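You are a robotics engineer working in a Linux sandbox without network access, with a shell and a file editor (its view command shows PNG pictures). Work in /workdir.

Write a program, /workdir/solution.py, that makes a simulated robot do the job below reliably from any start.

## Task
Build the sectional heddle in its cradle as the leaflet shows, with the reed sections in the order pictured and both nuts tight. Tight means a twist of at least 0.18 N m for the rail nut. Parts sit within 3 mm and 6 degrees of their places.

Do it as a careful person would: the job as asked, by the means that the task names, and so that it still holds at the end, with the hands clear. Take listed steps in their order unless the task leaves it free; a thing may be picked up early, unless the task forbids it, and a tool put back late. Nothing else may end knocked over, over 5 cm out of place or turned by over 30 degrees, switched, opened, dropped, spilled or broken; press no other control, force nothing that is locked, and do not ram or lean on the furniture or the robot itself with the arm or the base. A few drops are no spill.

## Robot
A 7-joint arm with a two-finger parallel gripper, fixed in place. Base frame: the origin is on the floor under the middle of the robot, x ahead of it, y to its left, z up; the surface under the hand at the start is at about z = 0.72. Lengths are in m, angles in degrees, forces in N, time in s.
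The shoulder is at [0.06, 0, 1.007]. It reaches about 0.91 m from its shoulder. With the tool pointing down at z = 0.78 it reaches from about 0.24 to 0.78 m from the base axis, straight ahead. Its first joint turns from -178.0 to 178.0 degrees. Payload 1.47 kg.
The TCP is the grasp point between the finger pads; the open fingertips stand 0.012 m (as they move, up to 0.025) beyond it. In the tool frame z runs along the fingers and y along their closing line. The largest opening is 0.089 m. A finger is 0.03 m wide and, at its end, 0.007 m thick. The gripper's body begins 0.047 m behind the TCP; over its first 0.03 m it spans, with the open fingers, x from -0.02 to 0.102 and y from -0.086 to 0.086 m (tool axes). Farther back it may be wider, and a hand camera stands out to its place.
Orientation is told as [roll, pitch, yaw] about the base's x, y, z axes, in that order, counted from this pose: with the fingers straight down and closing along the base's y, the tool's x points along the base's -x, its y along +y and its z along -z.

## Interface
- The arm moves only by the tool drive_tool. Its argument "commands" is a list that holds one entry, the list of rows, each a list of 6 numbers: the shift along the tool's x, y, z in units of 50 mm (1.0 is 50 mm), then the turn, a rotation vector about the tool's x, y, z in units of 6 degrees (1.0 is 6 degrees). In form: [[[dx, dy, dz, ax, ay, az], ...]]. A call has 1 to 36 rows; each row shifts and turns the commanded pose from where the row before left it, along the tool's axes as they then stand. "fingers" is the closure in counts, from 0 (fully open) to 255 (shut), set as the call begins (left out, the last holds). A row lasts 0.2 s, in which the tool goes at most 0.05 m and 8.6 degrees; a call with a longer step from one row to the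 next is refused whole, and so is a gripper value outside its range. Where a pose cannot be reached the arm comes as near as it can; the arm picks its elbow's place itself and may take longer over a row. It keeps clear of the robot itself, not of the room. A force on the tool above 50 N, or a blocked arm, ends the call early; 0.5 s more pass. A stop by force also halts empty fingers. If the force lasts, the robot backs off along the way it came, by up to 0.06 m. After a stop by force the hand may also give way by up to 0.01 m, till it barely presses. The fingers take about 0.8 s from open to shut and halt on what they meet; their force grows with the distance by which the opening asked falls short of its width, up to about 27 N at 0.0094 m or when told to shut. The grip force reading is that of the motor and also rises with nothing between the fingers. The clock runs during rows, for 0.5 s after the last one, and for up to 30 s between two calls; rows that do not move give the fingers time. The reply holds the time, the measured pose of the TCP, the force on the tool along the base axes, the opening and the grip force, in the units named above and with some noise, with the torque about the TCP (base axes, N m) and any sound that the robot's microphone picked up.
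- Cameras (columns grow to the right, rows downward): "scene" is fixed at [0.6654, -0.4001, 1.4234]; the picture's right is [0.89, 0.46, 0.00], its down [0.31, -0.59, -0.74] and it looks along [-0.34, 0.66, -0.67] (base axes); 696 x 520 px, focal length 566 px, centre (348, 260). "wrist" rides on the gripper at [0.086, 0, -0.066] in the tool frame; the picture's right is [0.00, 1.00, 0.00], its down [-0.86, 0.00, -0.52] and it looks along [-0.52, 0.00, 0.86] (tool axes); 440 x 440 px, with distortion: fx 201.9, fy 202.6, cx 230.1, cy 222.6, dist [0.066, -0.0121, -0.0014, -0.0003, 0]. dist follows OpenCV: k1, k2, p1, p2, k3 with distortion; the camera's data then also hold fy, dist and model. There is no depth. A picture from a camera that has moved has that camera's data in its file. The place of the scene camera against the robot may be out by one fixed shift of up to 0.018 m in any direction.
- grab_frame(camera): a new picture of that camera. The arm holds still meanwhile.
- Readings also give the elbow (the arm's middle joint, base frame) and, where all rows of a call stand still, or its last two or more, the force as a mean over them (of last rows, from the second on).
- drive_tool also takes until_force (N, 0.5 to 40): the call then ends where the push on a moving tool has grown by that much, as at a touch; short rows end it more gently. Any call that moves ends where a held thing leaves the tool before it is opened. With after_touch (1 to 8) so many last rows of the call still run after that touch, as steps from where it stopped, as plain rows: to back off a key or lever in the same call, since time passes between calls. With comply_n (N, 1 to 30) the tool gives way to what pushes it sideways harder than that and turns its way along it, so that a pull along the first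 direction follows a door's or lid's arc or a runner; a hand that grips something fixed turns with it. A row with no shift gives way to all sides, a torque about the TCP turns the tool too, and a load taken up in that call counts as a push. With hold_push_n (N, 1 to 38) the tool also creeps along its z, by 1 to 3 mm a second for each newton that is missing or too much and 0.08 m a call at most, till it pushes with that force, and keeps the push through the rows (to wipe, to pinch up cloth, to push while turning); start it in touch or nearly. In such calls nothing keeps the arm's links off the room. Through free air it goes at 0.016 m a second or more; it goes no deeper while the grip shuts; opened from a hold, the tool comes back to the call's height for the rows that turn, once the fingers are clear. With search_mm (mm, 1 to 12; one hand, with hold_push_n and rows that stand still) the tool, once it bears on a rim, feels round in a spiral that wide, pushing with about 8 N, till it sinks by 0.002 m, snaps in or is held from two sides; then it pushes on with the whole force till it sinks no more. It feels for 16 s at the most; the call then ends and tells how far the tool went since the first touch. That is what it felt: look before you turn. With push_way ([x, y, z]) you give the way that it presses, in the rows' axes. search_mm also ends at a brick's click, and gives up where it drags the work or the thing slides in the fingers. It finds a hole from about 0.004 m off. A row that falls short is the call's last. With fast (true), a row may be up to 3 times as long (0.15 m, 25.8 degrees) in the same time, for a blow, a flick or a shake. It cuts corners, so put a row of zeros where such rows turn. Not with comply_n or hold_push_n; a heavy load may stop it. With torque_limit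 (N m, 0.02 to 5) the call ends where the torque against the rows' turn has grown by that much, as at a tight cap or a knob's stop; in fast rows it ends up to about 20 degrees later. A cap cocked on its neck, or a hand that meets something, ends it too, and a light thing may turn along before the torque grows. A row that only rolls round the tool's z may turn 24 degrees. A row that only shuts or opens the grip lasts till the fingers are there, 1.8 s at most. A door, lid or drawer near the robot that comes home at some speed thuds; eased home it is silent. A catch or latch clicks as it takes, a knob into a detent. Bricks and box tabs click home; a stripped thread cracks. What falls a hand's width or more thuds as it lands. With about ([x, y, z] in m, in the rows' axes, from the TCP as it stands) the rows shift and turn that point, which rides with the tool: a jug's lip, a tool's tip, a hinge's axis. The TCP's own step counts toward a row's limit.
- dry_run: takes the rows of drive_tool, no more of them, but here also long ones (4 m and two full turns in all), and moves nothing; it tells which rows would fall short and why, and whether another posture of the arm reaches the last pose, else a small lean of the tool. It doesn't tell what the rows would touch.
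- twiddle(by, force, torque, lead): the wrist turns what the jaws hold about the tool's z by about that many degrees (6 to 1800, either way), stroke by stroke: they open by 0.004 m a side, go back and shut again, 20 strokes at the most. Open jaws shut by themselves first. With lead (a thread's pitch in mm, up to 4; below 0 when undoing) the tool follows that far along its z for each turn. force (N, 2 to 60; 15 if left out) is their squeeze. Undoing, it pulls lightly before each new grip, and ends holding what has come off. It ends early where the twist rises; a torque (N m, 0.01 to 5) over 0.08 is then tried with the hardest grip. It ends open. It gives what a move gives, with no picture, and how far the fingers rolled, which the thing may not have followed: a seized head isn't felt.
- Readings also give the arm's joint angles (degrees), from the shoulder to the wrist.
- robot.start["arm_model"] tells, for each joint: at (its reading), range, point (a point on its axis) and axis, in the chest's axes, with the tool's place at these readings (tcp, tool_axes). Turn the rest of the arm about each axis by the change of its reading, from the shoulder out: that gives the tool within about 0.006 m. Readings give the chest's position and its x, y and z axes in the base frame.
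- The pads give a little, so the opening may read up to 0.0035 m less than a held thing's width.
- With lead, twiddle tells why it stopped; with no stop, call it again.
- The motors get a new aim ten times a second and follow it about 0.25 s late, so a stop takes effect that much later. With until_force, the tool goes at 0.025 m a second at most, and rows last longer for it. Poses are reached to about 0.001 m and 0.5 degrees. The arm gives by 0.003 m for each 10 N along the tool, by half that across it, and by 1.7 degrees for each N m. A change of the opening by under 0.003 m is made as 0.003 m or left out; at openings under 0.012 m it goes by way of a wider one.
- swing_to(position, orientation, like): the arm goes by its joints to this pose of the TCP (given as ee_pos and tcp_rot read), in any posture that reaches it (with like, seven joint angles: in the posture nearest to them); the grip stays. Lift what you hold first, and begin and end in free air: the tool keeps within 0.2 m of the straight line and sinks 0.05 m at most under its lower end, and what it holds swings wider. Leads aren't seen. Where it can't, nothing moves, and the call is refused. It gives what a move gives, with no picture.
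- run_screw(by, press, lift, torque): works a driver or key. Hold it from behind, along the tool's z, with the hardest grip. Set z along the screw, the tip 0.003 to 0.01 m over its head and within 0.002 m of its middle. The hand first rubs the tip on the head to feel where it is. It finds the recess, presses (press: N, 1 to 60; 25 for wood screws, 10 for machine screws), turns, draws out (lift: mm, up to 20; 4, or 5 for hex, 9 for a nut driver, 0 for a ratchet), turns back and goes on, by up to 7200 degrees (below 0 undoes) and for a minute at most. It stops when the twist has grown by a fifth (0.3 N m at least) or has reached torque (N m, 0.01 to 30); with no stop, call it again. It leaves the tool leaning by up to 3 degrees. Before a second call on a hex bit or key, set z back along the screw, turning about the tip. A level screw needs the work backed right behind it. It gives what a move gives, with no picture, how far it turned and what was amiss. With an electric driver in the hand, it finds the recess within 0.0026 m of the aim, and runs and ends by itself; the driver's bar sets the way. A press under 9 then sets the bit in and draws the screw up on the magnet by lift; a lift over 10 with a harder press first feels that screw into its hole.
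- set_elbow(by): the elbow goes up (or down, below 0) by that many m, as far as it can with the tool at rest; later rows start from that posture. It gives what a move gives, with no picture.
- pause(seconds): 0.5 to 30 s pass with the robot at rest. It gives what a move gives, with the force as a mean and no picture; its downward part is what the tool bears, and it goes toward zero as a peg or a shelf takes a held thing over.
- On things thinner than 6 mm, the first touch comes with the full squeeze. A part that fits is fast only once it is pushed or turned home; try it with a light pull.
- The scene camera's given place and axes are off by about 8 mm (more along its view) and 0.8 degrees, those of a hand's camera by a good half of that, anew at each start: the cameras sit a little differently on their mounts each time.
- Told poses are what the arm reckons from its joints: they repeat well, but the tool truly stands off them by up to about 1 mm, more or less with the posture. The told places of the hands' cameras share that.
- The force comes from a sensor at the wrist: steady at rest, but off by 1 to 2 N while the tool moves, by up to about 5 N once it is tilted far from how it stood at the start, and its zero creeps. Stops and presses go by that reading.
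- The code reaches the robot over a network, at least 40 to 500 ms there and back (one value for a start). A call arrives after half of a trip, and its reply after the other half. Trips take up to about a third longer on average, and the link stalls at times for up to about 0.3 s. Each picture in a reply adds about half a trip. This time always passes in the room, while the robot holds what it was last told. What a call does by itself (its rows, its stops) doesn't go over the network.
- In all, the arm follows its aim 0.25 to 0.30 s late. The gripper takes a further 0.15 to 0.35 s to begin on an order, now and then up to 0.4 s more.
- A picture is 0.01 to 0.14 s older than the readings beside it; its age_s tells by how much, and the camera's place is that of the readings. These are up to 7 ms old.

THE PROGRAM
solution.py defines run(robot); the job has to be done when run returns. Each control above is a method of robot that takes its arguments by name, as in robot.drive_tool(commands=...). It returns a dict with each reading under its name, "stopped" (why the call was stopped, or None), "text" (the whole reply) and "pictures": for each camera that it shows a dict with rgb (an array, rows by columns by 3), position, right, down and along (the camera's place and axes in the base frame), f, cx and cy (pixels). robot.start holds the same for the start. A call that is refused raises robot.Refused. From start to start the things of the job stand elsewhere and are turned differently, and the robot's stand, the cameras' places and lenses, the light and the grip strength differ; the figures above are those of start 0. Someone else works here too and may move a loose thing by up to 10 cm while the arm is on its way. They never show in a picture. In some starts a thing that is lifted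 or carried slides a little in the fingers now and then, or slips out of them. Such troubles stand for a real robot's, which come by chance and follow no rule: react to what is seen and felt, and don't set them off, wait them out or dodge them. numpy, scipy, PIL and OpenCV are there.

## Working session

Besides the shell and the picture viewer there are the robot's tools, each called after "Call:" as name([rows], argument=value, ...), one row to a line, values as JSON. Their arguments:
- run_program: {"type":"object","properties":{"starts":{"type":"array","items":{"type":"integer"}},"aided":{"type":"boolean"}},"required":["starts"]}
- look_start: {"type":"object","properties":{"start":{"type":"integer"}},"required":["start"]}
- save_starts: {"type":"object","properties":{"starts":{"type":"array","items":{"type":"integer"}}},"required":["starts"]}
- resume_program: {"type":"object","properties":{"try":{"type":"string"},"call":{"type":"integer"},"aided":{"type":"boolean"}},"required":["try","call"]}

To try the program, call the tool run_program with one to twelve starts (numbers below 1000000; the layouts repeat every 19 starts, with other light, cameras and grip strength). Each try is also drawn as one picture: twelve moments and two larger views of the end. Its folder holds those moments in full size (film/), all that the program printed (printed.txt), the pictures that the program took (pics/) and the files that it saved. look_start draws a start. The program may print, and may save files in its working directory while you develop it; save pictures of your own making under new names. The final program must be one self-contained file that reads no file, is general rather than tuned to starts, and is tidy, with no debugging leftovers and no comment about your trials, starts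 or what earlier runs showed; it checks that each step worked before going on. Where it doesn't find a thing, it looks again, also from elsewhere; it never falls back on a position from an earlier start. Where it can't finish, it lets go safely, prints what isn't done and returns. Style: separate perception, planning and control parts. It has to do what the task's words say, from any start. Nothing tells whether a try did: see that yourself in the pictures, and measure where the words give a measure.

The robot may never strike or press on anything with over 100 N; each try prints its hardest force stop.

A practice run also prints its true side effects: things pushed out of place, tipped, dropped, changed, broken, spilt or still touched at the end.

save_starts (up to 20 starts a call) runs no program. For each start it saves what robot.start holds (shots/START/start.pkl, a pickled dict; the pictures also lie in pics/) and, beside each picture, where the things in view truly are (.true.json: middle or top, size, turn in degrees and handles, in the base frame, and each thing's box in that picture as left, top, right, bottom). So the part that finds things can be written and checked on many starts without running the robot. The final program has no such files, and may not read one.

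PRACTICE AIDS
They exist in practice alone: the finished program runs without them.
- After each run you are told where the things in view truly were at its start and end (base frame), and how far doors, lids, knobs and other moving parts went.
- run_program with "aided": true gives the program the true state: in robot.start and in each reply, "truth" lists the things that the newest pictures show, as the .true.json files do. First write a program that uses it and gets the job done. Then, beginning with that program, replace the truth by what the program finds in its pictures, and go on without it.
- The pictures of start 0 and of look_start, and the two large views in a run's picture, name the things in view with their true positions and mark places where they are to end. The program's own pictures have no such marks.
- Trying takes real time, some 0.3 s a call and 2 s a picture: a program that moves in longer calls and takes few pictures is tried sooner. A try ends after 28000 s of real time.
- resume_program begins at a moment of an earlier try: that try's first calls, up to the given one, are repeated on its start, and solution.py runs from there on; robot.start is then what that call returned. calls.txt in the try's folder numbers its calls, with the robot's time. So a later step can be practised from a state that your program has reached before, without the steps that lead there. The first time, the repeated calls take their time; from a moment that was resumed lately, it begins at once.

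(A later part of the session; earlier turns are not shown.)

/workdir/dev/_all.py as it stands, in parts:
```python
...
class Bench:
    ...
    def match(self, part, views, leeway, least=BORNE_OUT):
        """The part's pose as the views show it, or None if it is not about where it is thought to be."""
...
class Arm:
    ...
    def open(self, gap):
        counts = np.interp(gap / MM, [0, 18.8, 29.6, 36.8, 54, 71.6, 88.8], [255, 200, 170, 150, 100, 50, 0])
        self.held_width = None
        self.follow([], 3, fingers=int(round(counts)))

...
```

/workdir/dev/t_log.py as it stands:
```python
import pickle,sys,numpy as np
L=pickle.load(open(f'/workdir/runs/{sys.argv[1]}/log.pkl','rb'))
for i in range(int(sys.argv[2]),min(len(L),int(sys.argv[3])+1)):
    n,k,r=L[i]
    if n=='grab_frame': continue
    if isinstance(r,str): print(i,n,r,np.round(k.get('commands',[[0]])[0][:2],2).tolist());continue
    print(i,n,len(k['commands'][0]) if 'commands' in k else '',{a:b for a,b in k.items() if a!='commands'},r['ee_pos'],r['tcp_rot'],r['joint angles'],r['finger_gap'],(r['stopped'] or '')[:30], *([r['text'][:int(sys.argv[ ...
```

```bash
cd /workdir && cat src/b_models.py
```

```text
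# ======================================================================================
# Part models (origin under the middle of the part, x along it, z up)
# ======================================================================================

class Shape:
    """The edges that a camera sees of a part, and the solids that it consists of."""

    def __init__(self, spacing, is_round=False):
        self.spacing, self.is_round = spacing, is_round
        self.points, self.tangents = np.zeros((0, 3)), np.zeros((0, 3))
        self.edge_ids, self.telling, self.faint = np.zeros(0, int), np.zeros(0, bool), np.zeros(0, bool)
        self.rods, self.solids = [], []

    def _add(self, points, tangents, telling, faint=False):
        self.faint = np.r_[self.faint, np.full(len(points), faint)]
        self.edge_ids = np.r_[self.edge_ids, np.full(len(points), len(self.points))]
        self.points = np.vstack([self.points, points])
        self.tangents = np.vstack([self.tangents, np.broadcast_to(tangents, points.shape)])
        self.telling = np.r_[self.telling, np.full(len(points), telling)]

    def line(self, a, b, telling=False, faint=False):
        """A search goes by the telling edges, which are level. Faint ones only show against other things."""
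        a, b = np.array(a, float), np.array(b, float)
        count = max(4, int(norm(b - a) / self.spacing))
        inset = min(0.25, 1.5 * MM / norm(b - a))
        self._add(a + np.linspace(inset, 1 - inset, count)[:, None] * (b - a), unit(b - a), telling, faint)

    def outline(self, corners, z, telling=False):
        for a, b in zip(corners, corners[1:] + corners[:1]):
            self.line((*a, z), (*b, z), telling)

    def rectangle(self, xs, ys, z, telling=False):
        self.outline([(xs[0], ys[0]), (xs[1], ys[0]), (xs[1], ys[1]), (xs[0], ys[1])], z, telling)

    def ring(self, x, radius, z, telling=False):
        angles = np.linspace(0, 2 * np.pi, max(16, int(2 * np.pi * radius / self.spacing)), False)
        cos, sin = np.cos(angles), np.sin(angles)
        self._add(np.c_[x + radius * cos, radius * sin, z + 0 * cos], np.c_[-sin, cos, 0 * cos], telling)

    def box(self, xs, ys, zs, telling=False):
        self.rectangle(xs, ys, zs[0])
        self.rectangle(xs, ys, zs[1], telling)
        for x, y in itertools.product(xs, ys):
            self.line((x, y, zs[0]), (x, y, zs[1]))
        self.solids.append(Solid(block(xs, ys, zs)))

    def rod(self, x, radius, zs):
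        self.rods.append((np.array([x, 0, zs[0]]), np.array([x, 0, zs[1]]), radius))
        angles = np.arange(12) * np.pi / 6
        self.solids.append(Solid([(x + radius * np.cos(a), radius * np.sin(a), z) for a in angles for z in zs]))

    def edges_from(self, eye):
        """Points, tangents and edge numbers, with the outlines that the rods have from the eye."""
        shown = ~self.faint
        for point, index in zip(self.points[self.faint], np.flatnonzero(self.faint)):
            behind = point + np.outer([0.3 * MM, 0.1], unit(point - eye))
            shown[index] = not any(solid.hides(behind[:1], behind[1], 0)[0] for solid in self.solids)
        points, tangents, ids = [self.points[shown]], [self.tangents[shown]], [self.edge_ids[shown]]
        for a, b, radius in self.rods:
            axis = unit(b - a)
            out = eye - a - (eye - a) @ axis * axis
            if norm(out) < 2 * radius:
                continue
            cos = radius / norm(out)
            toward, sideways = cos * unit(out), np.sqrt(1 - cos ** 2) * np.cross(axis, unit(out))
            spine = a + np.linspace(0.08, 0.92, max(3, int(norm(b - a) / self.spacing)))[:, None] * (b - a)
            for side in (-1, 1):
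                points.append(spine + radius * (toward + side * sideways))
                tangents.append(np.broadcast_to(axis, spine.shape))
                ids.append(np.full(len(spine), -len(ids)))
        return np.vstack(points), np.vstack(tangents), np.concatenate(ids)

    def cloud(self):
        return np.vstack([solid.cloud() for solid in self.solids])

    def middle(self):
        return (self.cloud.min(0) + self.cloud.max(0)) / 2

    def centroid(self):
        return np.average([solid.middle for solid in self.solids], 0, [solid.volume for solid in self.solids])

    @property
    def ends(self):
        return np.outer(span(self.points[:, 0].max()), (1, 0, 0))

    def core(self, count):
        """Points a little under the surface, spread over the whole part."""
        points = np.vstack([solid.middle + 0.7 * (solid.cloud() - solid.middle) for solid in self.solids])
        return points[np.random.default_rng(0).choice(len(points), count)]

    @property
    def flip(self):
        """The turn that swaps the part's top and bottom."""
        return shift(*self.middle) @ turn("x", np.pi) @ shift(*-self.middle)


CRADLE_FLOOR, CRADLE_WALL = 8 * MM, 13 * MM
RAIL_LENGTH, RAIL_WIDTH, STUDDED_HEIGHT, GROOVED_HEIGHT = 340 * MM, 26 * MM, 26 * MM, 22 * MM
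STUD_X, STUD_TOP, STUD_RADIUS = 154 * MM, 139 * MM, 2.9 * MM
POCKET_XS = (np.arange(6) - 2.5) * 46 * MM
REED_WIDTH, REED_THICKNESS, REED_HEIGHT, TENON = 44 * MM, 8 * MM, 104 * MM, 15 * MM
POST_RADIUS, POST_HEIGHT, PEG_HEIGHT = 9 * MM, 78 * MM, 24 * MM
NUT_RADIUS, NUT_HEIGHT, NUT_BOSS = 13 * MM, 12 * MM, 3.5 * MM
RACK_HEIGHT, SLOT_FLOOR = 18 * MM, 3 * MM
SLOT_YS = (np.arange(4) - 1.5) * 75 * MM
LEAFLET_LEAN = 30 * DEG


def cradle_shape():
    shape = Shape(4 * MM)
    shape.box(span(182 * MM), span(35 * MM), (0, CRADLE_FLOOR), telling=True)
    zs = CRADLE_FLOOR, CRADLE_FLOOR + CRADLE_WALL
    tip, inner, outer, gap, side = np.array([141, 170.5, 180.6, 13.5, 23.7]) * MM
    for s in (-1, 1):
        corners = [(s * tip, gap), (s * inner, gap), (s * inner, -gap), (s * tip, -gap),
                   (s * tip, -side), (s * outer, -side), (s * outer, side), (s * tip, side)]
        shape.outline(corners, zs[0])
        shape.outline(corners, zs[1], telling=True)
        shape.solids += [Solid(block((s * inner, s * outer), span(side), zs)),
                         Solid(block((s * tip, s * outer), (gap, side), zs)),
                         Solid(block((s * tip, s * outer), (-gap, -side), zs))]
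    return shape


def studded_rail_shape():
    shape, chamfer = Shape(4 * MM), 4 * MM
    shape.box(span(RAIL_LENGTH / 2), span(RAIL_WIDTH / 2), (chamfer, STUDDED_HEIGHT), telling=True)
    shape.solids.append(Solid(block(span(RAIL_LENGTH / 2 - chamfer), span(RAIL_WIDTH / 2 - chamfer), (0, chamfer))))
    for x in span(STUD_X):
        shape.rod(x, STUD_RADIUS, (STUDDED_HEIGHT, STUD_TOP))
    for x in POCKET_XS:
        shape.rectangle(span(18.35 * MM, x), span(4.3 * MM), STUDDED_HEIGHT, telling=True)
    return shape


def grooved_rail_shape():
    shape = Shape(4 * MM)
    shape.box(span(RAIL_LENGTH / 2), span(RAIL_WIDTH / 2), (0, GROOVED_HEIGHT), telling=True)
    for x in span(STUD_X):
        shape.ring(x, 3.4 * MM, GROOVED_HEIGHT, telling=True)
    return shape


def reed_shape():
    shape = Shape(2.5 * MM)
    xs, ys, ridge, tenon = span(REED_WIDTH / 2), span(REED_THICKNESS / 2), span(1.5 * MM), span(18 * MM)
    bar_top, head, bevel, chamfer = np.array([23, 85, 100, 2]) * MM
    for side, end in itertools.product((0, 1), (-1, 1)):
        shape.line((tenon[side], 4 * MM * end, chamfer), (tenon[side], 4 * MM * end, TENON))
        shape.line((xs[side], 4 * MM * end, TENON), (xs[side], 4 * MM * end, bar_top))
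        shape.line((21 * MM * end, ys[side] / 2, bar_top), (21 * MM * end, ys[side] / 2, head))
        shape.line((xs[side], 4 * MM * end, head), (xs[side], 4 * MM * end, bevel))
        shape.line((xs[side], 2.2 * MM * end, head), (xs[side], 4 * MM * end, head))
        shape.line((xs[side], 4 * MM * end, bevel), (xs[side], ridge[1] * end, REED_HEIGHT))
    levels = (tenon, ys, chamfer), (xs, ys, TENON), (xs, ys, bar_top), (xs, ys, bevel), (xs, ridge, REED_HEIGHT)
    for side in (0, 1):
        for x, y, z in levels:
            shape.line((x[side], y[0], z), (x[side], y[1], z), telling=z >= bevel, faint=True)
        for y, z in (ys, bar_top), (ys, head), (ys, bevel), (ridge, REED_HEIGHT):
            shape.line((xs[0], y[side], z), (xs[1], y[side], z), telling=z >= bevel)
    shape.solids = [Solid(block(tenon, ys, (chamfer, TENON)) + block(span(16.5 * MM), span(2.5 * MM), [0])),
                    Solid(block(xs, ys, (TENON, bar_top))),
                    Solid(block(span(21 * MM), span(2 * MM), (bar_top, head))),
                    Solid(block(xs, ys, (head, bevel)) + block(xs, ridge, [REED_HEIGHT]))]
    return shape


def round_shape(radius, bottom, top, face, bore):
    shape = Shape(2 * MM, is_round=True)
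    shape.rod(0, radius, (bottom, top))
    shape.ring(0, radius, bottom)
    shape.ring(0, face, top, telling=True)
    shape.ring(0, bore, top, telling=True)
    return shape


def nut_shape():
    """The boss underneath is a thin-lipped funnel that leads to the bore."""
    shape, lip = round_shape(12.7 * MM, NUT_BOSS, NUT_HEIGHT, 12.5 * MM, 2.8 * MM), 7.4 * MM
    shape.rods.append((np.zeros(3), np.array([0, 0, NUT_BOSS]), lip))
    shape.solids += [Solid(block(span(0.3 * MM, x), span(0.3 * MM), (0, NUT_BOSS))) for x in span(lip - 1 * MM)]
    shape.ring(0, lip, 0)
    shape.ring(0, 2.8 * MM, NUT_BOSS)
    return shape


def rack_shape():
    shape = Shape(5 * MM)
    shape.box(span(30 * MM), span(132.5 * MM), (0, RACK_HEIGHT), telling=True)
    return shape


def leaflet_shape():
    """The sheet, leaning back toward +y, and the space behind it."""
    shape, xs, top = Shape(5 * MM), span(0.225), 0.28
    shape.solids.append(Solid(block(xs, [-3 * MM], [0]) + block(xs, [top * np.tan(LEAFLET_LEAN) - 3 * MM], (0, top))))
    return shape


CRADLE, STUDDED_RAIL, GROOVED_RAIL = cradle_shape(), studded_rail_shape(), grooved_rail_shape()
REED, RACK, LEAFLET = reed_shape(), rack_shape(), leaflet_shape()
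POST = round_shape(8.6 * MM, 0, POST_HEIGHT, 8.2 * MM, 3.2 * MM)
NUT = nut_shape()
PEG = round_shape(3 * MM, 0, PEG_HEIGHT, 3 * MM, 1 * MM)
RAILS = STUDDED_RAIL, GROOVED_RAIL

FINGER_WIDTH, FULL_OPENING = 30 * MM, 89 * MM
TOOL_DOWN = frame(np.diag([-1.0, 1.0, -1.0]))
CAMERA_ON_TOOL = shift(0.0865, 0, -0.066) @ turn("y", -31.17 * DEG) @ turn("z", 90 * DEG)
HAND_BODY = [
    Solid(block(span(20 * MM), span(50 * MM), [-47 * MM]) + block(span(38 * MM), span(52 * MM), [-150 * MM])),
    Solid(block((-60 * MM, -30 * MM), span(18 * MM), (-122 * MM, -80 * MM))),
    Solid(block((-115 * MM, 115 * MM), span(60 * MM), (-290 * MM, -190 * MM))),
]
HAND_CAMERA = Solid(block((70 * MM, 112 * MM), span(15 * MM), (-100 * MM, -55 * MM)))


def fingertip(gap):
    """How far the fingertips stand beyond the TCP at this opening."""
    return np.sqrt((53 * MM) ** 2 - (gap / 2 - 10 * MM) ** 2) - 27.5 * MM


def finger_solids(gap):
    tip, half, solids = fingertip(gap), gap / 2, []
    knuckle = 53 * MM + 0.39 * gap
    for s in (-1, 1):
        solids.append(Solid(block(span(FINGER_WIDTH / 2), (s * half, s * (half + 7 * MM)), (tip - 42 * MM, tip))))
        solids.append(Solid(block(span(10 * MM), (s * half, s * (half + 14 * MM)), (tip - 50 * MM, tip - 8 * MM))))
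        solids.append(Solid(block(span(15 * MM), (s * half, s * (half + 16 * MM)), [tip - 36 * MM])
                            + block(span(15 * MM), [s * half / 2], [-50 * MM])
                            + block(span(8 * MM), [s * knuckle], (-36 * MM - 0.25 * gap, -75 * MM))))
    return solids


@functools.lru_cache(maxsize=32)
def hand_cloud(*gaps):
    """Points all over the hand, with its fingers at each of these openings."""
    fingers = [solid for gap in gaps for solid in finger_solids(gap)]
    return np.vstack([solid.cloud() for solid in fingers + [HAND_CAMERA]]
                     + [solid.cloud(8 * MM) for solid in HAND_BODY])


class Part:
    """A thing and its pose: in the base frame, or in the tool frame while it is held."""

    def __init__(self, name, shape, pose):
        self.name, self.shape, self.pose = name, shape, pose
        self.held = self.tight = False
        self.tint = None

    @property
    def standing(self):
        return lean(self.pose) < 4 * DEG

    @property
    def centre(self):
        return moved(self.pose, self.shape.middle)

    def pose_in(self, view):
        return view.tool @ self.pose if self.held else self.pose


class Seat:
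    """Where a part belongs: its pose on a base, and over what height the base guides it there."""

    def __init__(self, name, shape, base, on_base, guided=0.0):
        self.name, self.shape, self.base, self.on_base, self.guided = name, shape, base, on_base, guided

    @property
    def pose(self):
        return self.base.pose @ self.on_base

    @property
    def reached(self):
        """How far the hand brings the part: a nut only as far as its thread."""
        return self.pose @ shift(z=self.guided / 2 * (self.shape is NUT))

    def takes(self, part):
        """Whether the part sits here; a nut may still be on its way down the thread."""
        offset = inv(self.pose) @ part.pose
        height = self.guided - 3 * MM if part.shape is NUT else 3 * MM
        return (part.name == self.name and not part.held and norm(offset[:2, 3]) < 3 * MM
                and -3 * MM < offset[2, 3] < height and lean(offset) < 2.5 * DEG)
```

```bash
cd /workdir && python3 dev/t_log.py 040_start93 165 330 | cut -c1-210
```

```text
165 drive_tool 4 {'until_force': 12} [0.4552, 0.1098, 0.8259] [-0.1, 58.8, -135.0] [-96.8, 76.1, 67.1, 149.2, -141.2, 9.9, 41.8] 0.0445 stopped in row 3: the force on
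167 drive_tool 4 {'until_force': 20} [0.4549, 0.1095, 0.8196] [0.4, 60.3, -134.3] [-97.2, 79.0, 65.1, 148.5, -143.9, 9.7, 40.8] 0.0445 
169 drive_tool 3 {'fingers': 89} [0.4549, 0.1096, 0.8196] [0.5, 60.3, -134.3] [-97.3, 79.0, 65.1, 148.6, -143.8, 9.7, 40.7] 0.0577 
170 drive_tool 10 {} [0.4566, 0.1097, 0.8552] [0.1, 58.9, -134.6] [-98.0, 71.1, 72.1, 150.7, -134.8, 7.8, 41.4] 0.0577 
171 drive_tool 3 {'fingers': 89} [0.4567, 0.1096, 0.8552] [0.1, 58.9, -134.6] [-98.0, 71.1, 72.1, 150.7, -134.8, 7.8, 41.4] 0.0577 
172 drive_tool 7 {} [0.4564, 0.1106, 0.9096] [-0.1, 58.7, -135.0] [-102.0, 59.4, 82.8, 152.6, -122.1, 1.5, 42.0] 0.0577 
173 drive_tool 15 {} [0.4573, 0.1106, 1.0801] [0.0, 58.7, -135.1] [-140.6, 23.4, 132.0, 133.5, -127.3, -37.3, 87.1] 0.0577 
174 swing_to  {'position': [0.14211831364860247, 0.5817511382359807, 1.08], 'orientation': [-0.32829470434082403, 14.964121674724787, -45.08262035022497], 'like': [77.04349124763567, 15.256273573320362, 0.0, 82
175 drive_tool 2 {} [0.1421, 0.5817, 1.08] [-0.3, 15.0, -45.1] [74.3, 15.3, 3.4, 82.0, 12.3, 75.1, -59.9] 0.0577 
176 drive_tool 14 {} [0.1427, 0.5818, 0.9249] [-0.3, 15.0, -45.1] [72.9, 19.1, 5.7, 102.2, 13.8, 51.6, -64.8] 0.0577 
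178 drive_tool 14 {} [0.2845, 0.5254, 0.9013] [-0.3, -18.1, -45.1] [77.9, 29.7, -6.4, 87.5, -13.4, 72.2, -57.6] 0.0577 
180 drive_tool 15 {} [0.3906, 0.4766, 0.9494] [0.1, 21.6, -44.9] [48.6, 20.9, -1.3, 94.9, 24.4, 65.3, -98.2] 0.0577 
182 drive_tool 13 {} [0.4758, 0.3918, 0.9492] [-0.2, 22.0, -45.0] [41.3, 23.3, -7.7, 90.8, 25.8, 72.6, -110.2] 0.0577 
184 drive_tool 14 {} [0.3618, 0.2924, 0.9024] [-0.3, 15.2, -45.3] [44.1, -3.0, -6.8, 131.9, 18.1, 54.8, -108.4] 0.0577 
186 drive_tool 15 {} [0.5462, 0.2359, 0.9104] [-0.2, -0.4, -44.8] [36.5, 16.8, -11.6, 105.5, 3.3, 58.1, -111.5] 0.0577 
188 drive_tool 21 {} [0.5462, 0.1794, 0.9305] [-0.1, -0.3, -134.8] [42.6, 12.3, -24.0, 109.0, 5.7, 60.2, -29.0] 0.0577 
190 drive_tool 23 {} [0.5811, 0.1435, 0.9201] [0.3, 15.2, 135.1] [56.9, 14.9, -39.5, 113.0, -5.7, 49.0, 67.4] 0.0577 
191 set_elbow  {'by': 0.3} [0.5811, 0.1435, 0.9201] [0.3, 15.2, 135.1] [56.9, 14.9, -39.5, 113.0, -5.7, 49.0, 67.4] 0.0577 
193 drive_tool 14 {} [0.5255, 0.2854, 0.9008] [0.0, -17.8, 135.0] [47.9, 24.9, -27.3, 97.9, 29.4, 69.8, 54.4] 0.0577 
195 drive_tool 16 {} [0.3198, 0.3487, 0.9008] [0.2, 19.9, 135.1] [80.0, 2.5, -18.1, 126.0, -21.2, 59.5, 118.8] 0.0577 
197 drive_tool 16 {} [0.2346, 0.5466, 0.9095] [0.5, 0.1, 134.9] [82.2, 23.4, -11.8, 96.1, 5.4, 61.5, 113.8] 0.0577 
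199 drive_tool 21 {} [0.2075, 0.5184, 0.9296] [-0.1, -0.2, -135.0] [72.1, 15.1, 2.1, 104.1, -0.4, 60.9, 29.4] 0.0577 
201 drive_tool 3 {'fingers': 89} [0.2075, 0.5184, 0.9297] [-0.1, -0.2, -135.0] [72.1, 15.1, 2.1, 104.1, -0.4, 60.9, 29.4] 0.0577 
202 drive_tool 23 {} [0.4419, 0.1017, 0.8118] [1.4, 37.9, -139.8] [106.1, -18.1, -110.4, 167.0, -26.5, -22.7, -22.1] 0.0577 
203 set_elbow  {'by': 0.3} [0.4426, 0.1016, 0.8117] [1.5, 37.9, -139.8] [121.0, -13.1, -128.9, 164.6, -43.6, -25.8, -6.0] 0.0577 
205 drive_tool 5 {} [0.4429, 0.1022, 0.802] [1.4, 37.9, -139.8] [125.8, -15.5, -132.3, 165.1, -36.8, -27.2, -12.5] 0.0577 
206 drive_tool 8 {'until_force': 6} [0.4434, 0.1008, 0.7657] [1.4, 37.9, -139.8] [138.4, -25.2, -142.3, 164.5, -22.3, -33.6, -28.2] 0.0577 
207 drive_tool 5 {'fingers': 255} [0.4434, 0.1009, 0.7659] [1.4, 37.9, -139.8] [138.5, -25.2, -142.2, 164.6, -22.2, -33.6, -28.2] 0.0445 
209 drive_tool 9 {} [0.4433, 0.1012, 0.7955] [1.4, 37.9, -139.8] [128.5, -17.1, -134.5, 165.2, -33.4, -28.2, -16.1] 0.0445 
211 drive_tool 36 {} [0.4536, 0.111, 0.8511] [0.4, -54.3, 45.0] [92.9, -40.2, -107.3, 167.6, -30.4, -25.7, 138.3] 0.0445 
212 drive_tool 2 {} [0.4536, 0.111, 0.8511] [0.4, -54.3, 45.0] [92.9, -40.2, -107.3, 167.6, -30.4, -25.6, 138.3] 0.0445 
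214 drive_tool 4 {} [0.4565, 0.1085, 0.8422] [1.0, -54.7, 44.1] [96.0, -41.9, -111.0, 166.9, -29.6, -27.3, 136.0] 0.0445 
215 drive_tool 6 {} [0.4561, 0.1091, 0.837] [0.9, -54.7, 44.2] [97.7, -42.4, -112.8, 166.8, -29.0, -28.4, 134.8] 0.0445 
217 drive_tool 4 {'until_force': 5} [0.4565, 0.1097, 0.8331] [0.9, -54.7, 44.2] [99.0, -43.0, -113.9, 166.6, -28.2, -29.0, 133.7] 0.0445 stopped in row 3: the force on
219 drive_tool 4 {} [0.4561, 0.109, 0.8365] [0.9, -54.7, 44.2] [97.7, -42.7, -112.7, 166.8, -28.5, -28.3, 134.2] 0.0445 
221 drive_tool 4 {'until_force': 5} [0.4562, 0.109, 0.8255] [0.9, -54.7, 44.2] [100.9, -44.2, -116.2, 166.3, -27.6, -30.1, 131.7] 0.0445 
223 drive_tool 3 {'until_force': 6} [0.4563, 0.1095, 0.8185] [0.9, -54.8, 44.2] [103.0, -45.5, -118.2, 166.0, -26.7, -31.4, 129.9] 0.0445 stopped in row 3: the force on
225 drive_tool 3 {'fingers': 89} [0.4563, 0.1094, 0.8185] [0.8, -54.8, 44.3] [103.0, -45.6, -118.3, 166.0, -26.7, -31.4, 129.8] 0.0585 
226 drive_tool 10 {} [0.4563, 0.1092, 0.8631] [0.9, -54.8, 44.2] [88.3, -41.3, -102.1, 167.9, -28.0, -23.1, 137.4] 0.0585 
228 drive_tool 3 {'fingers': 191} [0.4563, 0.1092, 0.8631] [0.8, -54.8, 44.2] [88.3, -41.3, -102.1, 167.9, -28.0, -23.1, 137.4] 0.0222 
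229 drive_tool 36 {} [0.4707, 0.1247, 0.8733] [6.4, 8.0, -95.9] [103.2, -55.8, -81.4, 137.1, -62.4, 60.9, -24.9] 0.0222 
230 drive_tool 13 {} [0.4739, 0.1285, 0.8753] [-0.1, -0.4, -45.8] [114.8, -59.2, -82.6, 127.6, -61.3, 77.2, -73.0] 0.0222 
231 set_elbow  {'by': 0.3} [0.4744, 0.1281, 0.8753] [0.1, -0.1, -45.7] [110.3, -8.3, -92.2, 132.6, -11.4, 47.5, -108.5] 0.0222 
233 drive_tool 5 {} [0.4738, 0.1276, 0.865] [0.1, -0.1, -45.7] [115.6, -9.9, -97.6, 133.3, -13.7, 46.0, -106.8] 0.0222 
234 drive_tool 9 {'until_force': 6} [0.4738, 0.1279, 0.829] [0.1, -0.1, -45.7] [127.5, -16.7, -110.1, 134.6, -23.9, 42.0, -99.5] 0.0222 
235 drive_tool 5 {'fingers': 255} [0.4738, 0.1278, 0.8291] [0.1, -0.1, -45.7] [127.5, -16.7, -110.1, 134.6, -23.9, 41.9, -99.5] 0.0082 
237 drive_tool 9 {} [0.474, 0.1274, 0.8586] [0.1, -0.1, -45.7] [118.6, -11.0, -100.7, 133.6, -15.4, 45.2, -105.7] 0.0082 
239 drive_tool 17 {} [0.4624, 0.3296, 0.9828] [-0.2, -0.2, -44.8] [158.5, -22.7, -109.1, 102.1, -22.7, 71.8, -79.8] 0.0082 
241 drive_tool 6 {} [0.464, 0.3306, 0.9886] [-0.2, -0.2, -44.8] [158.8, -22.8, -109.1, 101.0, -22.7, 72.8, -79.8] 0.0082 
243 drive_tool 24 {'until_force': 5} [0.4631, 0.3295, 0.8809] [-0.2, -0.2, -44.8] [163.6, -29.8, -116.8, 111.0, -31.4, 58.9, -74.2] 0.0082 
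245 drive_tool 4 {} [0.4632, 0.3305, 0.8755] [-0.2, -0.2, -45.2] [162.9, -31.8, -115.5, 111.0, -33.8, 59.2, -72.1] 0.0082 
246 drive_tool 6 {} [0.4634, 0.3305, 0.8702] [-0.2, -0.2, -45.3] [163.2, -32.3, -116.0, 111.2, -34.4, 58.7, -71.8] 0.0082 
248 drive_tool 3 {} [0.4624, 0.3307, 0.8695] [-0.2, -0.2, -45.3] [163.2, -32.2, -116.0, 111.4, -34.5, 58.5, -71.6] 0.0082 
250 drive_tool 3 {} [0.4624, 0.3307, 0.8695] [-0.2, -0.2, -45.3] [163.2, -32.2, -116.0, 111.4, -34.5, 58.5, -71.6] 0.0082 
252 drive_tool 3 {} [0.4635, 0.3297, 0.8703] [-0.2, -0.2, -45.3] [163.0, -32.2, -115.9, 111.4, -34.4, 58.6, -71.8] 0.0082 
254 drive_tool 3 {} [0.4623, 0.3295, 0.8702] [-0.2, -0.2, -45.3] [162.9, -32.1, -115.8, 111.6, -34.4, 58.5, -71.8] 0.0082 
256 drive_tool 4 {'until_force': 5} [0.4626, 0.3303, 0.8583] [-0.2, -0.2, -45.2] [163.8, -33.4, -116.9, 111.9, -35.8, 57.4, -70.9] 0.0082 
258 drive_tool 3 {'until_force': 6} [0.4631, 0.3301, 0.851] [-0.3, -0.2, -45.2] [164.2, -34.3, -117.5, 112.1, -36.9, 56.8, -70.3] 0.0082 stopped in row 3: the force on
260 drive_tool 3 {'fingers': 191} [0.4631, 0.33, 0.851] [-0.3, -0.2, -45.3] [164.2, -34.2, -117.5, 112.2, -36.9, 56.8, -70.3] 0.0218 
261 drive_tool 10 {} [0.463, 0.3298, 0.8953] [-0.3, -0.2, -45.3] [160.6, -31.1, -112.2, 109.8, -33.0, 62.0, -72.6] 0.0218 
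263 drive_tool 3 {'fingers': 191} [0.463, 0.3298, 0.8953] [-0.3, -0.2, -45.3] [160.6, -31.1, -112.2, 109.8, -33.0, 62.0, -72.6] 0.0218 
264 drive_tool 14 {} [0.6326, 0.2867, 0.8753] [-0.3, -0.1, -44.8] [173.2, -51.2, -126.7, 75.4, -40.9, 73.3, -87.7] 0.0218 
265 set_elbow  {'by': 0.3} [0.6326, 0.2867, 0.8753] [-0.3, -0.1, -44.8] [173.2, -51.2, -126.7, 75.4, -40.9, 73.3, -87.7] 0.0218 
267 drive_tool 5 {} [0.6331, 0.287, 0.8655] [0.1, 0.2, -44.8] [172.8, -51.9, -126.7, 76.2, -41.4, 71.9, -87.6] 0.0218 
268 drive_tool 9 {'until_force': 6} [0.6326, 0.2866, 0.8297] [0.0, 0.2, -44.8] [171.5, -55.8, -125.4, 78.0, -45.8, 69.4, -85.4] 0.0218 
269 drive_tool 5 {'fingers': 255} [0.6326, 0.2865, 0.8296] [0.0, 0.2, -44.8] [171.5, -55.8, -125.4, 78.0, -45.9, 69.4, -85.4] 0.0082 
271 drive_tool 9 {} [0.6332, 0.2867, 0.86] [0.0, 0.2, -44.8] [171.3, -54.1, -123.6, 76.2, -44.7, 72.8, -86.1] 0.0082 
273 drive_tool 17 {} [0.4274, 0.3644, 0.9679] [0.0, 0.2, -44.8] [159.1, -29.2, -101.7, 104.3, -29.9, 71.7, -69.3] 0.0082 
275 drive_tool 21 {'until_force': 5} [0.4281, 0.3643, 0.8751] [-0.4, 0.6, -45.0] [164.4, -35.6, -110.5, 111.2, -37.7, 61.2, -64.6] 0.0082 
277 drive_tool 4 {} [0.4308, 0.3613, 0.869] [-0.4, 0.6, -45.5] [164.3, -36.0, -111.1, 111.5, -38.2, 60.5, -64.2] 0.0082 
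278 drive_tool 6 {} [0.431, 0.3617, 0.8643] [-0.4, 0.6, -45.5] [164.7, -36.4, -111.6, 111.7, -38.8, 60.0, -63.9] 0.0082 
280 drive_tool 4 {'until_force': 5} [0.4307, 0.3616, 0.8528] [-0.4, 0.5, -45.5] [166.0, -36.5, -113.6, 112.4, -39.2, 58.3, -63.7] 0.0082 
282 drive_tool 3 {'until_force': 6} [0.4307, 0.3619, 0.8456] [-0.4, 0.5, -45.5] [166.5, -37.4, -114.3, 112.6, -40.2, 57.7, -63.1] 0.0082 stopped in row 3: the force on
284 drive_tool 3 {'fingers': 191} [0.4308, 0.3619, 0.8456] [-0.4, 0.6, -45.5] [166.5, -37.4, -114.3, 112.5, -40.1, 57.7, -63.2] 0.0226 
285 drive_tool 10 {} [0.4304, 0.3618, 0.8908] [-0.4, 0.6, -45.5] [162.8, -34.3, -108.7, 110.4, -36.2, 62.9, -65.4] 0.0226 
287 drive_tool 3 {'fingers': 191} [0.4304, 0.3618, 0.8908] [-0.4, 0.6, -45.5] [162.8, -34.3, -108.7, 110.4, -36.2, 62.9, -65.4] 0.0226 
288 drive_tool 15 {} [0.5268, 0.1803, 0.8756] [0.1, -0.2, -45.0] [135.9, -33.7, -106.5, 115.9, -38.3, 59.6, -87.0] 0.0226 
289 set_elbow  {'by': 0.3} [0.5266, 0.18, 0.8753] [0.1, -0.1, -45.1] [161.6, -15.7, -138.2, 117.9, -13.5, 50.9, -104.1] 0.0226 
291 drive_tool 5 {} [0.5261, 0.1814, 0.8653] [0.1, -0.1, -45.0] [155.5, -18.8, -131.4, 118.3, -18.4, 50.4, -100.5] 0.0226 
292 drive_tool 8 {'until_force': 6} [0.5257, 0.1814, 0.8295] [0.1, -0.1, -45.0] [153.8, -24.9, -129.8, 119.5, -26.4, 47.0, -95.0] 0.0226 
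293 drive_tool 5 {'fingers': 255} [0.526, 0.1816, 0.8304] [0.1, -0.1, -45.0] [153.7, -24.8, -129.7, 119.5, -26.3, 47.1, -95.1] 0.0082 
295 drive_tool 9 {} [0.5257, 0.1811, 0.8599] [0.1, -0.1, -45.0] [150.5, -21.8, -125.8, 118.4, -23.0, 50.7, -97.3] 0.0082 
297 drive_tool 19 {} [0.3945, 0.397, 0.9698] [-0.2, 0.2, -45.0] [168.5, -23.4, -109.0, 104.0, -23.3, 69.8, -68.5] 0.0082 
299 drive_tool 3 {} [0.3948, 0.3984, 0.9699] [-0.2, 0.2, -45.0] [169.0, -23.7, -109.3, 103.7, -23.6, 69.9, -68.3] 0.0082 
301 drive_tool 21 {'until_force': 5} [0.3945, 0.3994, 0.8747] [-0.2, 0.2, -45.0] [170.8, -35.0, -111.7, 110.9, -37.4, 60.7, -59.4] 0.0082 
303 drive_tool 4 {} [0.3975, 0.3947, 0.8707] [-0.2, 0.2, -45.0] [170.2, -35.2, -111.8, 111.4, -37.8, 60.2, -59.7] 0.0082 
304 drive_tool 6 {} [0.3968, 0.3948, 0.8647] [-0.2, 0.2, -45.0] [170.6, -35.6, -112.4, 111.8, -38.4, 59.6, -59.3] 0.0082 
306 drive_tool 4 {'until_force': 5} [0.3977, 0.3949, 0.8533] [-0.3, 0.3, -45.4] [171.4, -36.8, -113.7, 112.0, -39.6, 58.6, -58.3] 0.0082 
308 drive_tool 3 {'until_force': 6} [0.3972, 0.3952, 0.8465] [-0.4, 0.3, -45.4] [171.9, -37.5, -114.3, 112.2, -40.5, 58.0, -57.7] 0.0082 stopped in row 3: the force on
310 drive_tool 3 {'fingers': 191} [0.397, 0.3952, 0.8464] [-0.4, 0.3, -45.4] [171.9, -37.6, -114.3, 112.2, -40.5, 58.0, -57.8] 0.0218 
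311 drive_tool 10 {} [0.3971, 0.3951, 0.8912] [-0.4, 0.3, -45.4] [168.5, -34.6, -108.9, 109.9, -36.6, 63.2, -59.9] 0.0218 
313 drive_tool 3 {'fingers': 191} [0.397, 0.3951, 0.8912] [-0.4, 0.3, -45.4] [168.5, -34.6, -108.9, 110.0, -36.6, 63.2, -59.9] 0.0218 
314 drive_tool 18 {} [0.2352, 0.4531, 0.8842] [0.3, 0.7, -45.8] [175.2, -48.1, -92.6, 117.4, -52.1, 69.6, -29.4] 0.0218 
315 drive_tool 3 {'fingers': 192} [0.2351, 0.4532, 0.8844] [0.3, 0.7, -45.7] [175.2, -48.0, -92.6, 117.4, -52.0, 69.5, -29.5] 0.0218 
316 drive_tool 5 {} [0.2349, 0.4534, 0.91] [0.3, 0.7, -45.7] [174.0, -46.7, -89.6, 115.8, -49.5, 72.2, -30.6] 0.0218 
317 drive_tool 15 {} [0.234, 0.4543, 1.0805] [0.3, 0.7, -45.7] [174.7, -38.9, -77.8, 94.7, -37.8, 93.2, -37.1] 0.0218 
318 swing_to  {'position': [0.10278004937671747, 0.5759376286981357, 1.08], 'orientation': [-0.33276598026706966, 14.988205792241997, -45.04844543938517], 'like': [81.01639196020712, 12.31693351233915, 0.0, 86.
319 drive_tool 2 {} [0.1026, 0.5753, 1.0806] [-0.1, 15.3, -45.1] [79.5, 11.9, 1.8, 86.8, 12.6, 72.7, -56.6] 0.0218 
320 drive_tool 14 {} [0.1035, 0.5771, 0.9251] [-0.1, 15.3, -45.1] [78.0, 16.6, 4.3, 105.9, 14.6, 49.2, -61.7] 0.0218 
322 drive_tool 14 {} [0.2454, 0.5201, 0.9084] [-0.1, -18.4, -44.8] [82.1, 26.2, -6.7, 91.7, -13.4, 72.4, -54.3] 0.0218 
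324 drive_tool 15 {} [0.3512, 0.4711, 0.9502] [-0.3, 22.0, -44.9] [54.5, 15.4, -4.8, 102.7, 26.3, 62.9, -97.5] 0.0218 
326 drive_tool 13 {} [0.4365, 0.3853, 0.9491] [-0.3, 22.0, -44.9] [44.8, 16.3, -8.7, 100.8, 25.9, 69.0, -109.5] 0.0218 
328 drive_tool 14 {} [0.3233, 0.2874, 0.9022] [-0.4, 15.0, -45.1] [46.9, -9.2, -6.4, 138.7, 17.4, 53.3, -105.2] 0.0218 
330 drive_tool 15 {} [0.507, 0.2295, 0.9108] [-0.2, -0.2, -45.1] [38.4, 9.8, -11.7, 114.8, 2.1, 55.8, -109.3] 0.0218 
```

```bash
cd /workdir && cat > dev/t_stats.py <<'E'
import glob,re,sys,os
for d in sorted(glob.glob('runs/0*_start*')):
    n=int(d[5:8])
    if n<int(sys.argv[1]): continue
    f=d+'/out.txt' if os.path.exists(d+'/out.txt') else d+'/printed.txt'
    L=open(f).read().splitlines()
    last='';ev=[]
    for l in L:
        m=re.match(r'   grip ([a-z ]+) ',l)
        if m: last=m.group(1)
        if l.startswith('relocating'): ev.append('R')
        if l.startswith('Setback'):
            s=l[9:-1]
            ev.append(f'[{last}: OUT]' if 'not in the fingers' in s else '('+s[:38]+')')
    end=[l for l in L if l.startswith(('The heddle','Not done','Fitted'))]
    print(d[5:],' '.join(ev)[:330],'=>',end[-1][:40] if end else None)
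E
python3 dev/t_stats.py 22
```

```text
022_start20 (the nut is not on its stud) => The heddle is built and tight.
022_start25  => The heddle is built and tight.
022_start27  => Fitted, but not borne out at the end: bl
022_start30 (the grooved rail is not where it was) (the grooved rail had to be dragged cle) R [nut: OUT] R [nut: OUT] (the nut had to be dragged clear) (the nut had to be dragged clear) (the nut did not stay in place) R R => Fitted, but not borne out at the end: wh
022_start32 R => Fitted, but not borne out at the end: wh
022_start34 (the nut is not on its stud) => Fitted, but not borne out at the end: wh
022_start35 R => The heddle is built and tight.
023_start38  => The heddle is built and tight.
023_start39  => The heddle is built and tight.
023_start40 R => The heddle is built and tight.
023_start41 (the yellow reed does not go home) => The heddle is built and tight.
023_start42  => The heddle is built and tight.
023_start43 R => The heddle is built and tight.
023_start45  => The heddle is built and tight.
023_start47  => The heddle is built and tight.
023_start50 R [studded rail: OUT] => The heddle is built and tight.
023_start52 [grooved rail: OUT] => The heddle is built and tight.
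023_start55  => The heddle is built and tight.
023_start56  => The heddle is built and tight.
024_start0 (the blue reed had to be dragged clear) (the white reed is not where it was) (the white reed does not go in) (the white reed is not where it was) [white reed: OUT] => None
025_start0 (the blue reed had to be dragged clear) (the work makes no headway) (the work makes no headway) (the work makes no headway) (the work makes no headway) (the work makes no headway) (the work makes no headway) (the work makes no headway) (the work makes no headway) (the work makes no headway) (the work makes no headway) (the work  => Not done: post, post, grooved rail, nut,
026_start3 (not found: blue reed) (the arm falls short of its aim) [white reed: OUT] (the white reed did not stay in place) (the arm falls short of its aim) (the white reed does not go in) (no way was found to bring the blue ree) (no way was found to bring the blue ree) (no way was found to bring the blue ree) (no way was found to bring th => Not done: blue reed, post, post, grooved
027_start2 R [nut: OUT] (the arm falls short of its aim) => The heddle is built and tight.
028_start2 R (the studded rail had to be stood up) (the studded rail does not go home) => The heddle is built and tight.
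029_start1 (the arm falls short of its aim) (the arm falls short of its aim) (the studded rail is not where it was) (the arm falls short of its aim) (the arm falls short of its aim) R (the arm falls short of its aim) => Not done: studded rail, blue reed, white
030_start5 (not found: nut) (not found: nut) (the nut is not where it was) => The heddle is built and tight.
031_start8 (the studded rail had to be stood up) R => The heddle is built and tight.
032_start1 (the studded rail had to be stood up) => The heddle is built and tight.
033_start7 (the arm falls short of its aim) (the cradle is not in sight) (the arm falls short of its aim) (the studded rail had to be stood up) => The heddle is built and tight.
035_start58  => None
035_start59 R [studded rail: OUT] R => The heddle is built and tight.
035_start62  => None
035_start63  => The heddle is built and tight.
035_start65  => The heddle is built and tight.
035_start67  => None
035_start68 (the grooved rail does not go home) (the grooved rail does not go home) [nut: OUT] R => The heddle is built and tight.
035_start69 R => The heddle is built and tight.
035_start70 R => The heddle is built and tight.
035_start72  => The heddle is built and tight.
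035_start73 R => The heddle is built and tight.
035_start75 (the grooved rail does not go home) (the fingers met something on the way t) (the fingers met something on the way t) (the fingers met something on the way t) (the fingers met something on the way t) R (the fingers met something on the way t) (the fingers met something on the way t) (the fingers met something on the way t) (the  => Not done: grooved rail, nut, nut
036_start58 (the grooved rail is stuck in its seat) (not found: studded rail, blue reed, wh) (not found: studded rail, blue reed, wh) (not found: studded rail, blue reed, wh) (no way was found to bring the studded ) (no way was found to bring the studded ) (no way was found to bring the studded ) (no way was found to bring the studded ) (no => Not done: studded rail, blue reed, white
036_start62 R => The heddle is built and tight.
036_start67 [nut: OUT] (the nut is not on its stud) (the nut is not where it was) (no way was found to bring the nut to i) (no way was found to bring the nut to i) (no way was found to bring the nut to i) (no way was found to bring the nut to i) (no way was found to bring the nut to i) (not found: nut) [nut: OUT] (not found: nut) (not found => Not done: nut
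036_start68 [white reed: OUT] (not found: white reed) (not found: white reed) (not found: white reed) (no way was found to bring the white re) (no way was found to bring the white re) (no way was found to bring the white re) (no way was found to bring the white re) (no way was found to bring the white re) (no way was found to bring the whit => Not done: white reed, blue reed, post, p
036_start75 [nut: OUT] => Fitted, but not borne out at the end: bl
036_start76  => The heddle is built and tight.
036_start77  => The heddle is built and tight.
036_start78 R => The heddle is built and tight.
037_start58 [studded rail: OUT] (not found: studded rail) (not found: studded rail) (not found: studded rail) [studded rail: OUT] (not found: studded rail) (not found: studded rail) (the arm falls short of its aim) R [nut: OUT] (the arm falls short of its aim) (not found: blue reed) (not found: blue reed) (not found: blue reed) (the arm fal => Not done: blue reed, white reed, yellow 
037_start67 [post: OUT] (not found: post) (the arm falls short of its aim) => The heddle is built and tight.
037_start68 (the arm falls short of its aim) => The heddle is built and tight.
037_start79  => The heddle is built and tight.
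037_start80  => The heddle is built and tight.
037_start81 R [nut: OUT] (the nut had to be dragged clear) => Fitted, but not borne out at the end: nu
038_start58 [: OUT] (the studded rail had to be stood up) => The heddle is built and tight.
039_start82  => The heddle is built and tight.
039_start83 [blue reed: OUT] => The heddle is built and tight.
039_start84 (no way was found to bring the studded ) (not found: studded rail) (not found: studded rail) (not found: studded rail) (no way was found to bring the studded ) (the studded rail is not where it was) (not found: studded rail) (not found: studded rail) (not found: studded rail) (no way was found to bring the studded ) (the studded => Not done: studded rail, post, grooved ra
039_start85  => The heddle is built and tight.
039_start86  => The heddle is built and tight.
039_start87  => The heddle is built and tight.
039_start88 R => The heddle is built and tight.
039_start89 R [nut: OUT] => The heddle is built and tight.
040_start90  => The heddle is built and tight.
040_start91 [post: OUT] => The heddle is built and tight.
040_start92 R => The heddle is built and tight.
040_start93 [blue reed: OUT] (not found: blue reed) (the arm falls short of its aim) (the arm falls short of its aim) => The heddle is built and tight.
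040_start94 R [nut: OUT] (not found: nut) (not found: nut) (not found: nut) (the nut is not where it was) (not found: nut) (no way was found to bring the nut to i) (no way was found to bring the nut to i) (no way was found to bring the nut to i) (no way was found to bring the nut to i) (no way was found to bring the nut to i) (no way was fo => Not done: nut
040_start95 [post: OUT] (the nut is not where it was) => The heddle is built and tight.
040_start96  => The heddle is built and tight.
040_start97 R => The heddle is built and tight.
```

```bash
cd /workdir && cat dev/x_drop.py dev/x_res.py dev/build.py dev/ed.py; ls dev
```

```text
import pickle as _pk2
def run(robot):
    rng=np.random.default_rng(int(abs(sum(robot.start['ee_pos']))*1e4))
    b=Builder(robot);b.find_cradle();b.survey(0);h=b.handler;arm=b.arm;cases=[]
    def drop(seat):
        for part in sorted(b.bench.loose(seat.name),key=lambda p:distance(p.pose,seat.pose)):
            plan=b.planner.fitting(part,seat,arm.aim)
            if plan: break
        else: return
        try:
            h.pick(part,plan.grip)
            target=plan.tool_at(plan.aside@shift(z=seat.guided+14*MM))
            cloud=np.vstack([hand_cloud(round(arm.gap+MM,3)),moved(part.pose,part.shape.cloud)+(0,0,5*MM)])
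            path=b.planner.terrain().route(arm.aim,target,.025,arm.spin_to(target),cloud)
            k=int(rng.uniform(.05,.8)*len(path));arm.follow(path[:k]);arm.held_width=None
            at=path[min(k+2,len(path)-1)]@part.pose
            arm.follow(path[k:k+5],2,fingers=int(np.interp(plan.grip.width/MM+5,[0,18.8,29.6,36.8],[255,200,170,150])))
        except Setback: at=arm.aim@part.pose if part.held else part.pose
        b.bench.parts.remove(part);h.hold=None;arm.held_width=None;arm.rise(max(0,.92-arm.aim[2,3]))
        arm.open(.06)
        a=len(REC.log);h.tour(survey_poses(b.bench.origin,len(cases)+1))
        cases.append(dict(name=part.name,at=at,first=a,last=len(REC.log),error=arm.hand_camera.error,origin=b.bench.origin,parts=[(p.name,p.pose,p.tint) for p in b.bench.parts]))
        _pk2.dump(cases,open('cases.pkl','wb'))
    if RAIL_ONLY: return drop(b.bench.seats()[0])
    b.fill(b.bench.seats()[0])
    chosen=set(rng.choice(6,3,replace=False)+1)
    for i in range(1,11):
        seat=b.bench.seats()[i]
        if i in chosen or i in(7,10) or (i==9 and rng.random()<.5): drop(seat)
        elif i<7:
            try: b.fill(seat)
            except Setback: h.let_go()
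_MODEL={'at': [75.61, 0.76, 1.64, 106.72, -0.03, 72.56, -102.82], 'range': [[-175.0, 175.0], [-116.0, 118.0], [-175.0, 175.0], [-3.0, 181.0], [-175.0, 175.0], [-95.0, 178.0], [-175.0, 175.0]], 'point': [[0.06, 0.0, 0.0], [0.06, 0.0, 0.0], [0.061, 0.0038, 0.293], [0.0725, 0.055, 0.2923], [0.1498, 0.3963, 0.2634], [0.1498, 0.3963, 0.2634], [0.1665, 0.4704, 0.1663]], 'axis': [[0.0, 0.0, 1.0], [-0.9686, 0.2485, 0.0], [0.0033, 0.0128, 0.9999], [-0.9754, 0.2207, 0.0004], [0.2104, 0.9304, -0.3003], [-0.9754, 0.2205, -0.0002], [0.0, -0.0006, -1.0]], 'slides': [False, False, False, False, False, False, False], 'tcp': [0.1665, 0.4703, 0.0165], 'tool_axes': [[-1.0, -0.0015, 0.0], [-0.0015, 1.0, -0.0006], [0.0, -0.0006, -1.0]]}
_run0=run
class _Res:
    def __init__(s,robot):
        s._r=robot;s.Refused=robot.Refused
        s.start=dict(robot.pause(seconds=0.5));s.start['arm_model']=_MODEL;s.start['pictures']=robot.grab_frame(camera='scene')['pictures']
    def __getattr__(s,n): return getattr(s._r,n)
def run(robot): _run0(_Res(robot))
import sys,glob
src=''.join(open(f).read() for f in sorted(glob.glob('/workdir/src/*.py')))
if not sys.argv[1:]: src=''.join(l for l in src.splitlines(True) if not l.rstrip().endswith('# DEV'))
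src=src.rstrip()+'\n'
for extra in sys.argv[1:]:
    src+='\n\n'+open(f'/workdir/dev/x_{extra}.py').read()
compile(src,'s','exec')
open('/workdir/solution.py','w').write(src)
print(len(src.splitlines()),'lines')
def sub(f,a,b,n=1):
    f='/workdir/src/'+{'a':'a_head','b':'b_models','c':'c_vision','d':'d_scene','e':'e_plan','f':'f_control','g':'g_job'}[f]+'.py'
    s=open(f).read(); assert s.count(a)>=1,(f,a); open(f,'w').write(s.replace(a,b) if n==0 else s.replace(a,b,n))
def between(f,a,b,new):
    f='/workdir/src/'+{'a':'a_head','b':'b_models','c':'c_vision','d':'d_scene','e':'e_plan','f':'f_control','g':'g_job'}[f]+'.py'
    s=open(f).read(); i=s.index(a); j=s.index(b,i) if b else len(s); open(f,'w').write(s[:i]+new+s[j:])
A_036_start58.pkl
C_015_start25_170.pkl
C_019_start5_54.pkl
C_035_start58.pkl
C_035_start62.pkl
C_036_start67_514.pkl
C_036_start68_122.pkl
C_036_start68_92.pkl
C_037_start58_40.pkl
C_039_start84_245.pkl
P_013_start0_0.pkl
P_013_start0_1.pkl
P_013_start0_2.pkl
P_013_start0_3.pkl
P_013_start0_4.pkl
P_013_start3_0.pkl
P_013_start3_1.pkl
P_013_start3_2.pkl
P_013_start3_3.pkl
P_013_start3_4.pkl
P_013_start3_5.pkl
P_013_start5_0.pkl
P_013_start5_1.pkl
P_013_start5_2.pkl
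P_013_start5_3.pkl
P_013_start5_4.pkl
P_013_start5_5.pkl
P_013_start8_0.pkl
P_013_start8_1.pkl
P_013_start8_2.pkl
P_013_start8_3.pkl
P_013_start8_4.pkl
P_014_start2_0.pkl
P_014_start5_0.pkl
P_014_start7_0.pkl
P_014_start8_0.pkl
P_last.pkl
S_022_start20.pkl
S_022_start30.pkl
S_022_start34.pkl
S_023_start41.pkl
S_023_start52.pkl
S_035_start68.pkl
W_022_start20.pkl
W_022_start25.pkl
W_022_start27.pkl
W_022_start32.pkl
W_022_start34.pkl
W_022_start35.pkl
_all.py
ba0.py
base0.py
brief.sh
build.py
cases.py
dims.py
ed.py
leaf.py
lib.py
lint.py
mont.py
pack.py
rect0.py
replay.py
short.sh
show.sh
t_68.py
t_68b.py
t_aside.py
t_base.py
t_case.py
t_col.py
t_corr.py
t_cradle.py
t_det.py
t_drift.py
t_drop.py
t_entry.py
t_fall.py
t_flip.py
t_flip2.py
t_flip3.py
t_frompics.py
t_hand.py
t_hold.py
t_inh.py
t_jumps.py
t_leaf.py
t_log.py
t_map.py
t_mem.py
t_mem2.py
t_mkaside.py
t_mkcases.py
t_mot.py
t_nut.py
t_nut2.py
t_off.py
t_pics.py
t_pics2.py
t_plan.py
t_rank.py
t_rank2.py
t_rank3.py
t_reach.py
t_reed.py
t_rp.py
t_seats.py
t_shares.py
t_short.py
t_slide.py
t_slips.py
t_stats.py
t_stock.py
t_tilt.py
t_tint.py
t_tip.py
t_torque.py
t_v.py
t_wall.py
t_weak.py
t_weak2.py
t_why.py
t_x.py
t_z.py
vol.py
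x_all.py
x_drag.py
x_drop.py
x_one.py
x_railonly.py
x_rec.py
x_res.py
x_seed.py
x_survey.py
x_tw.py
```

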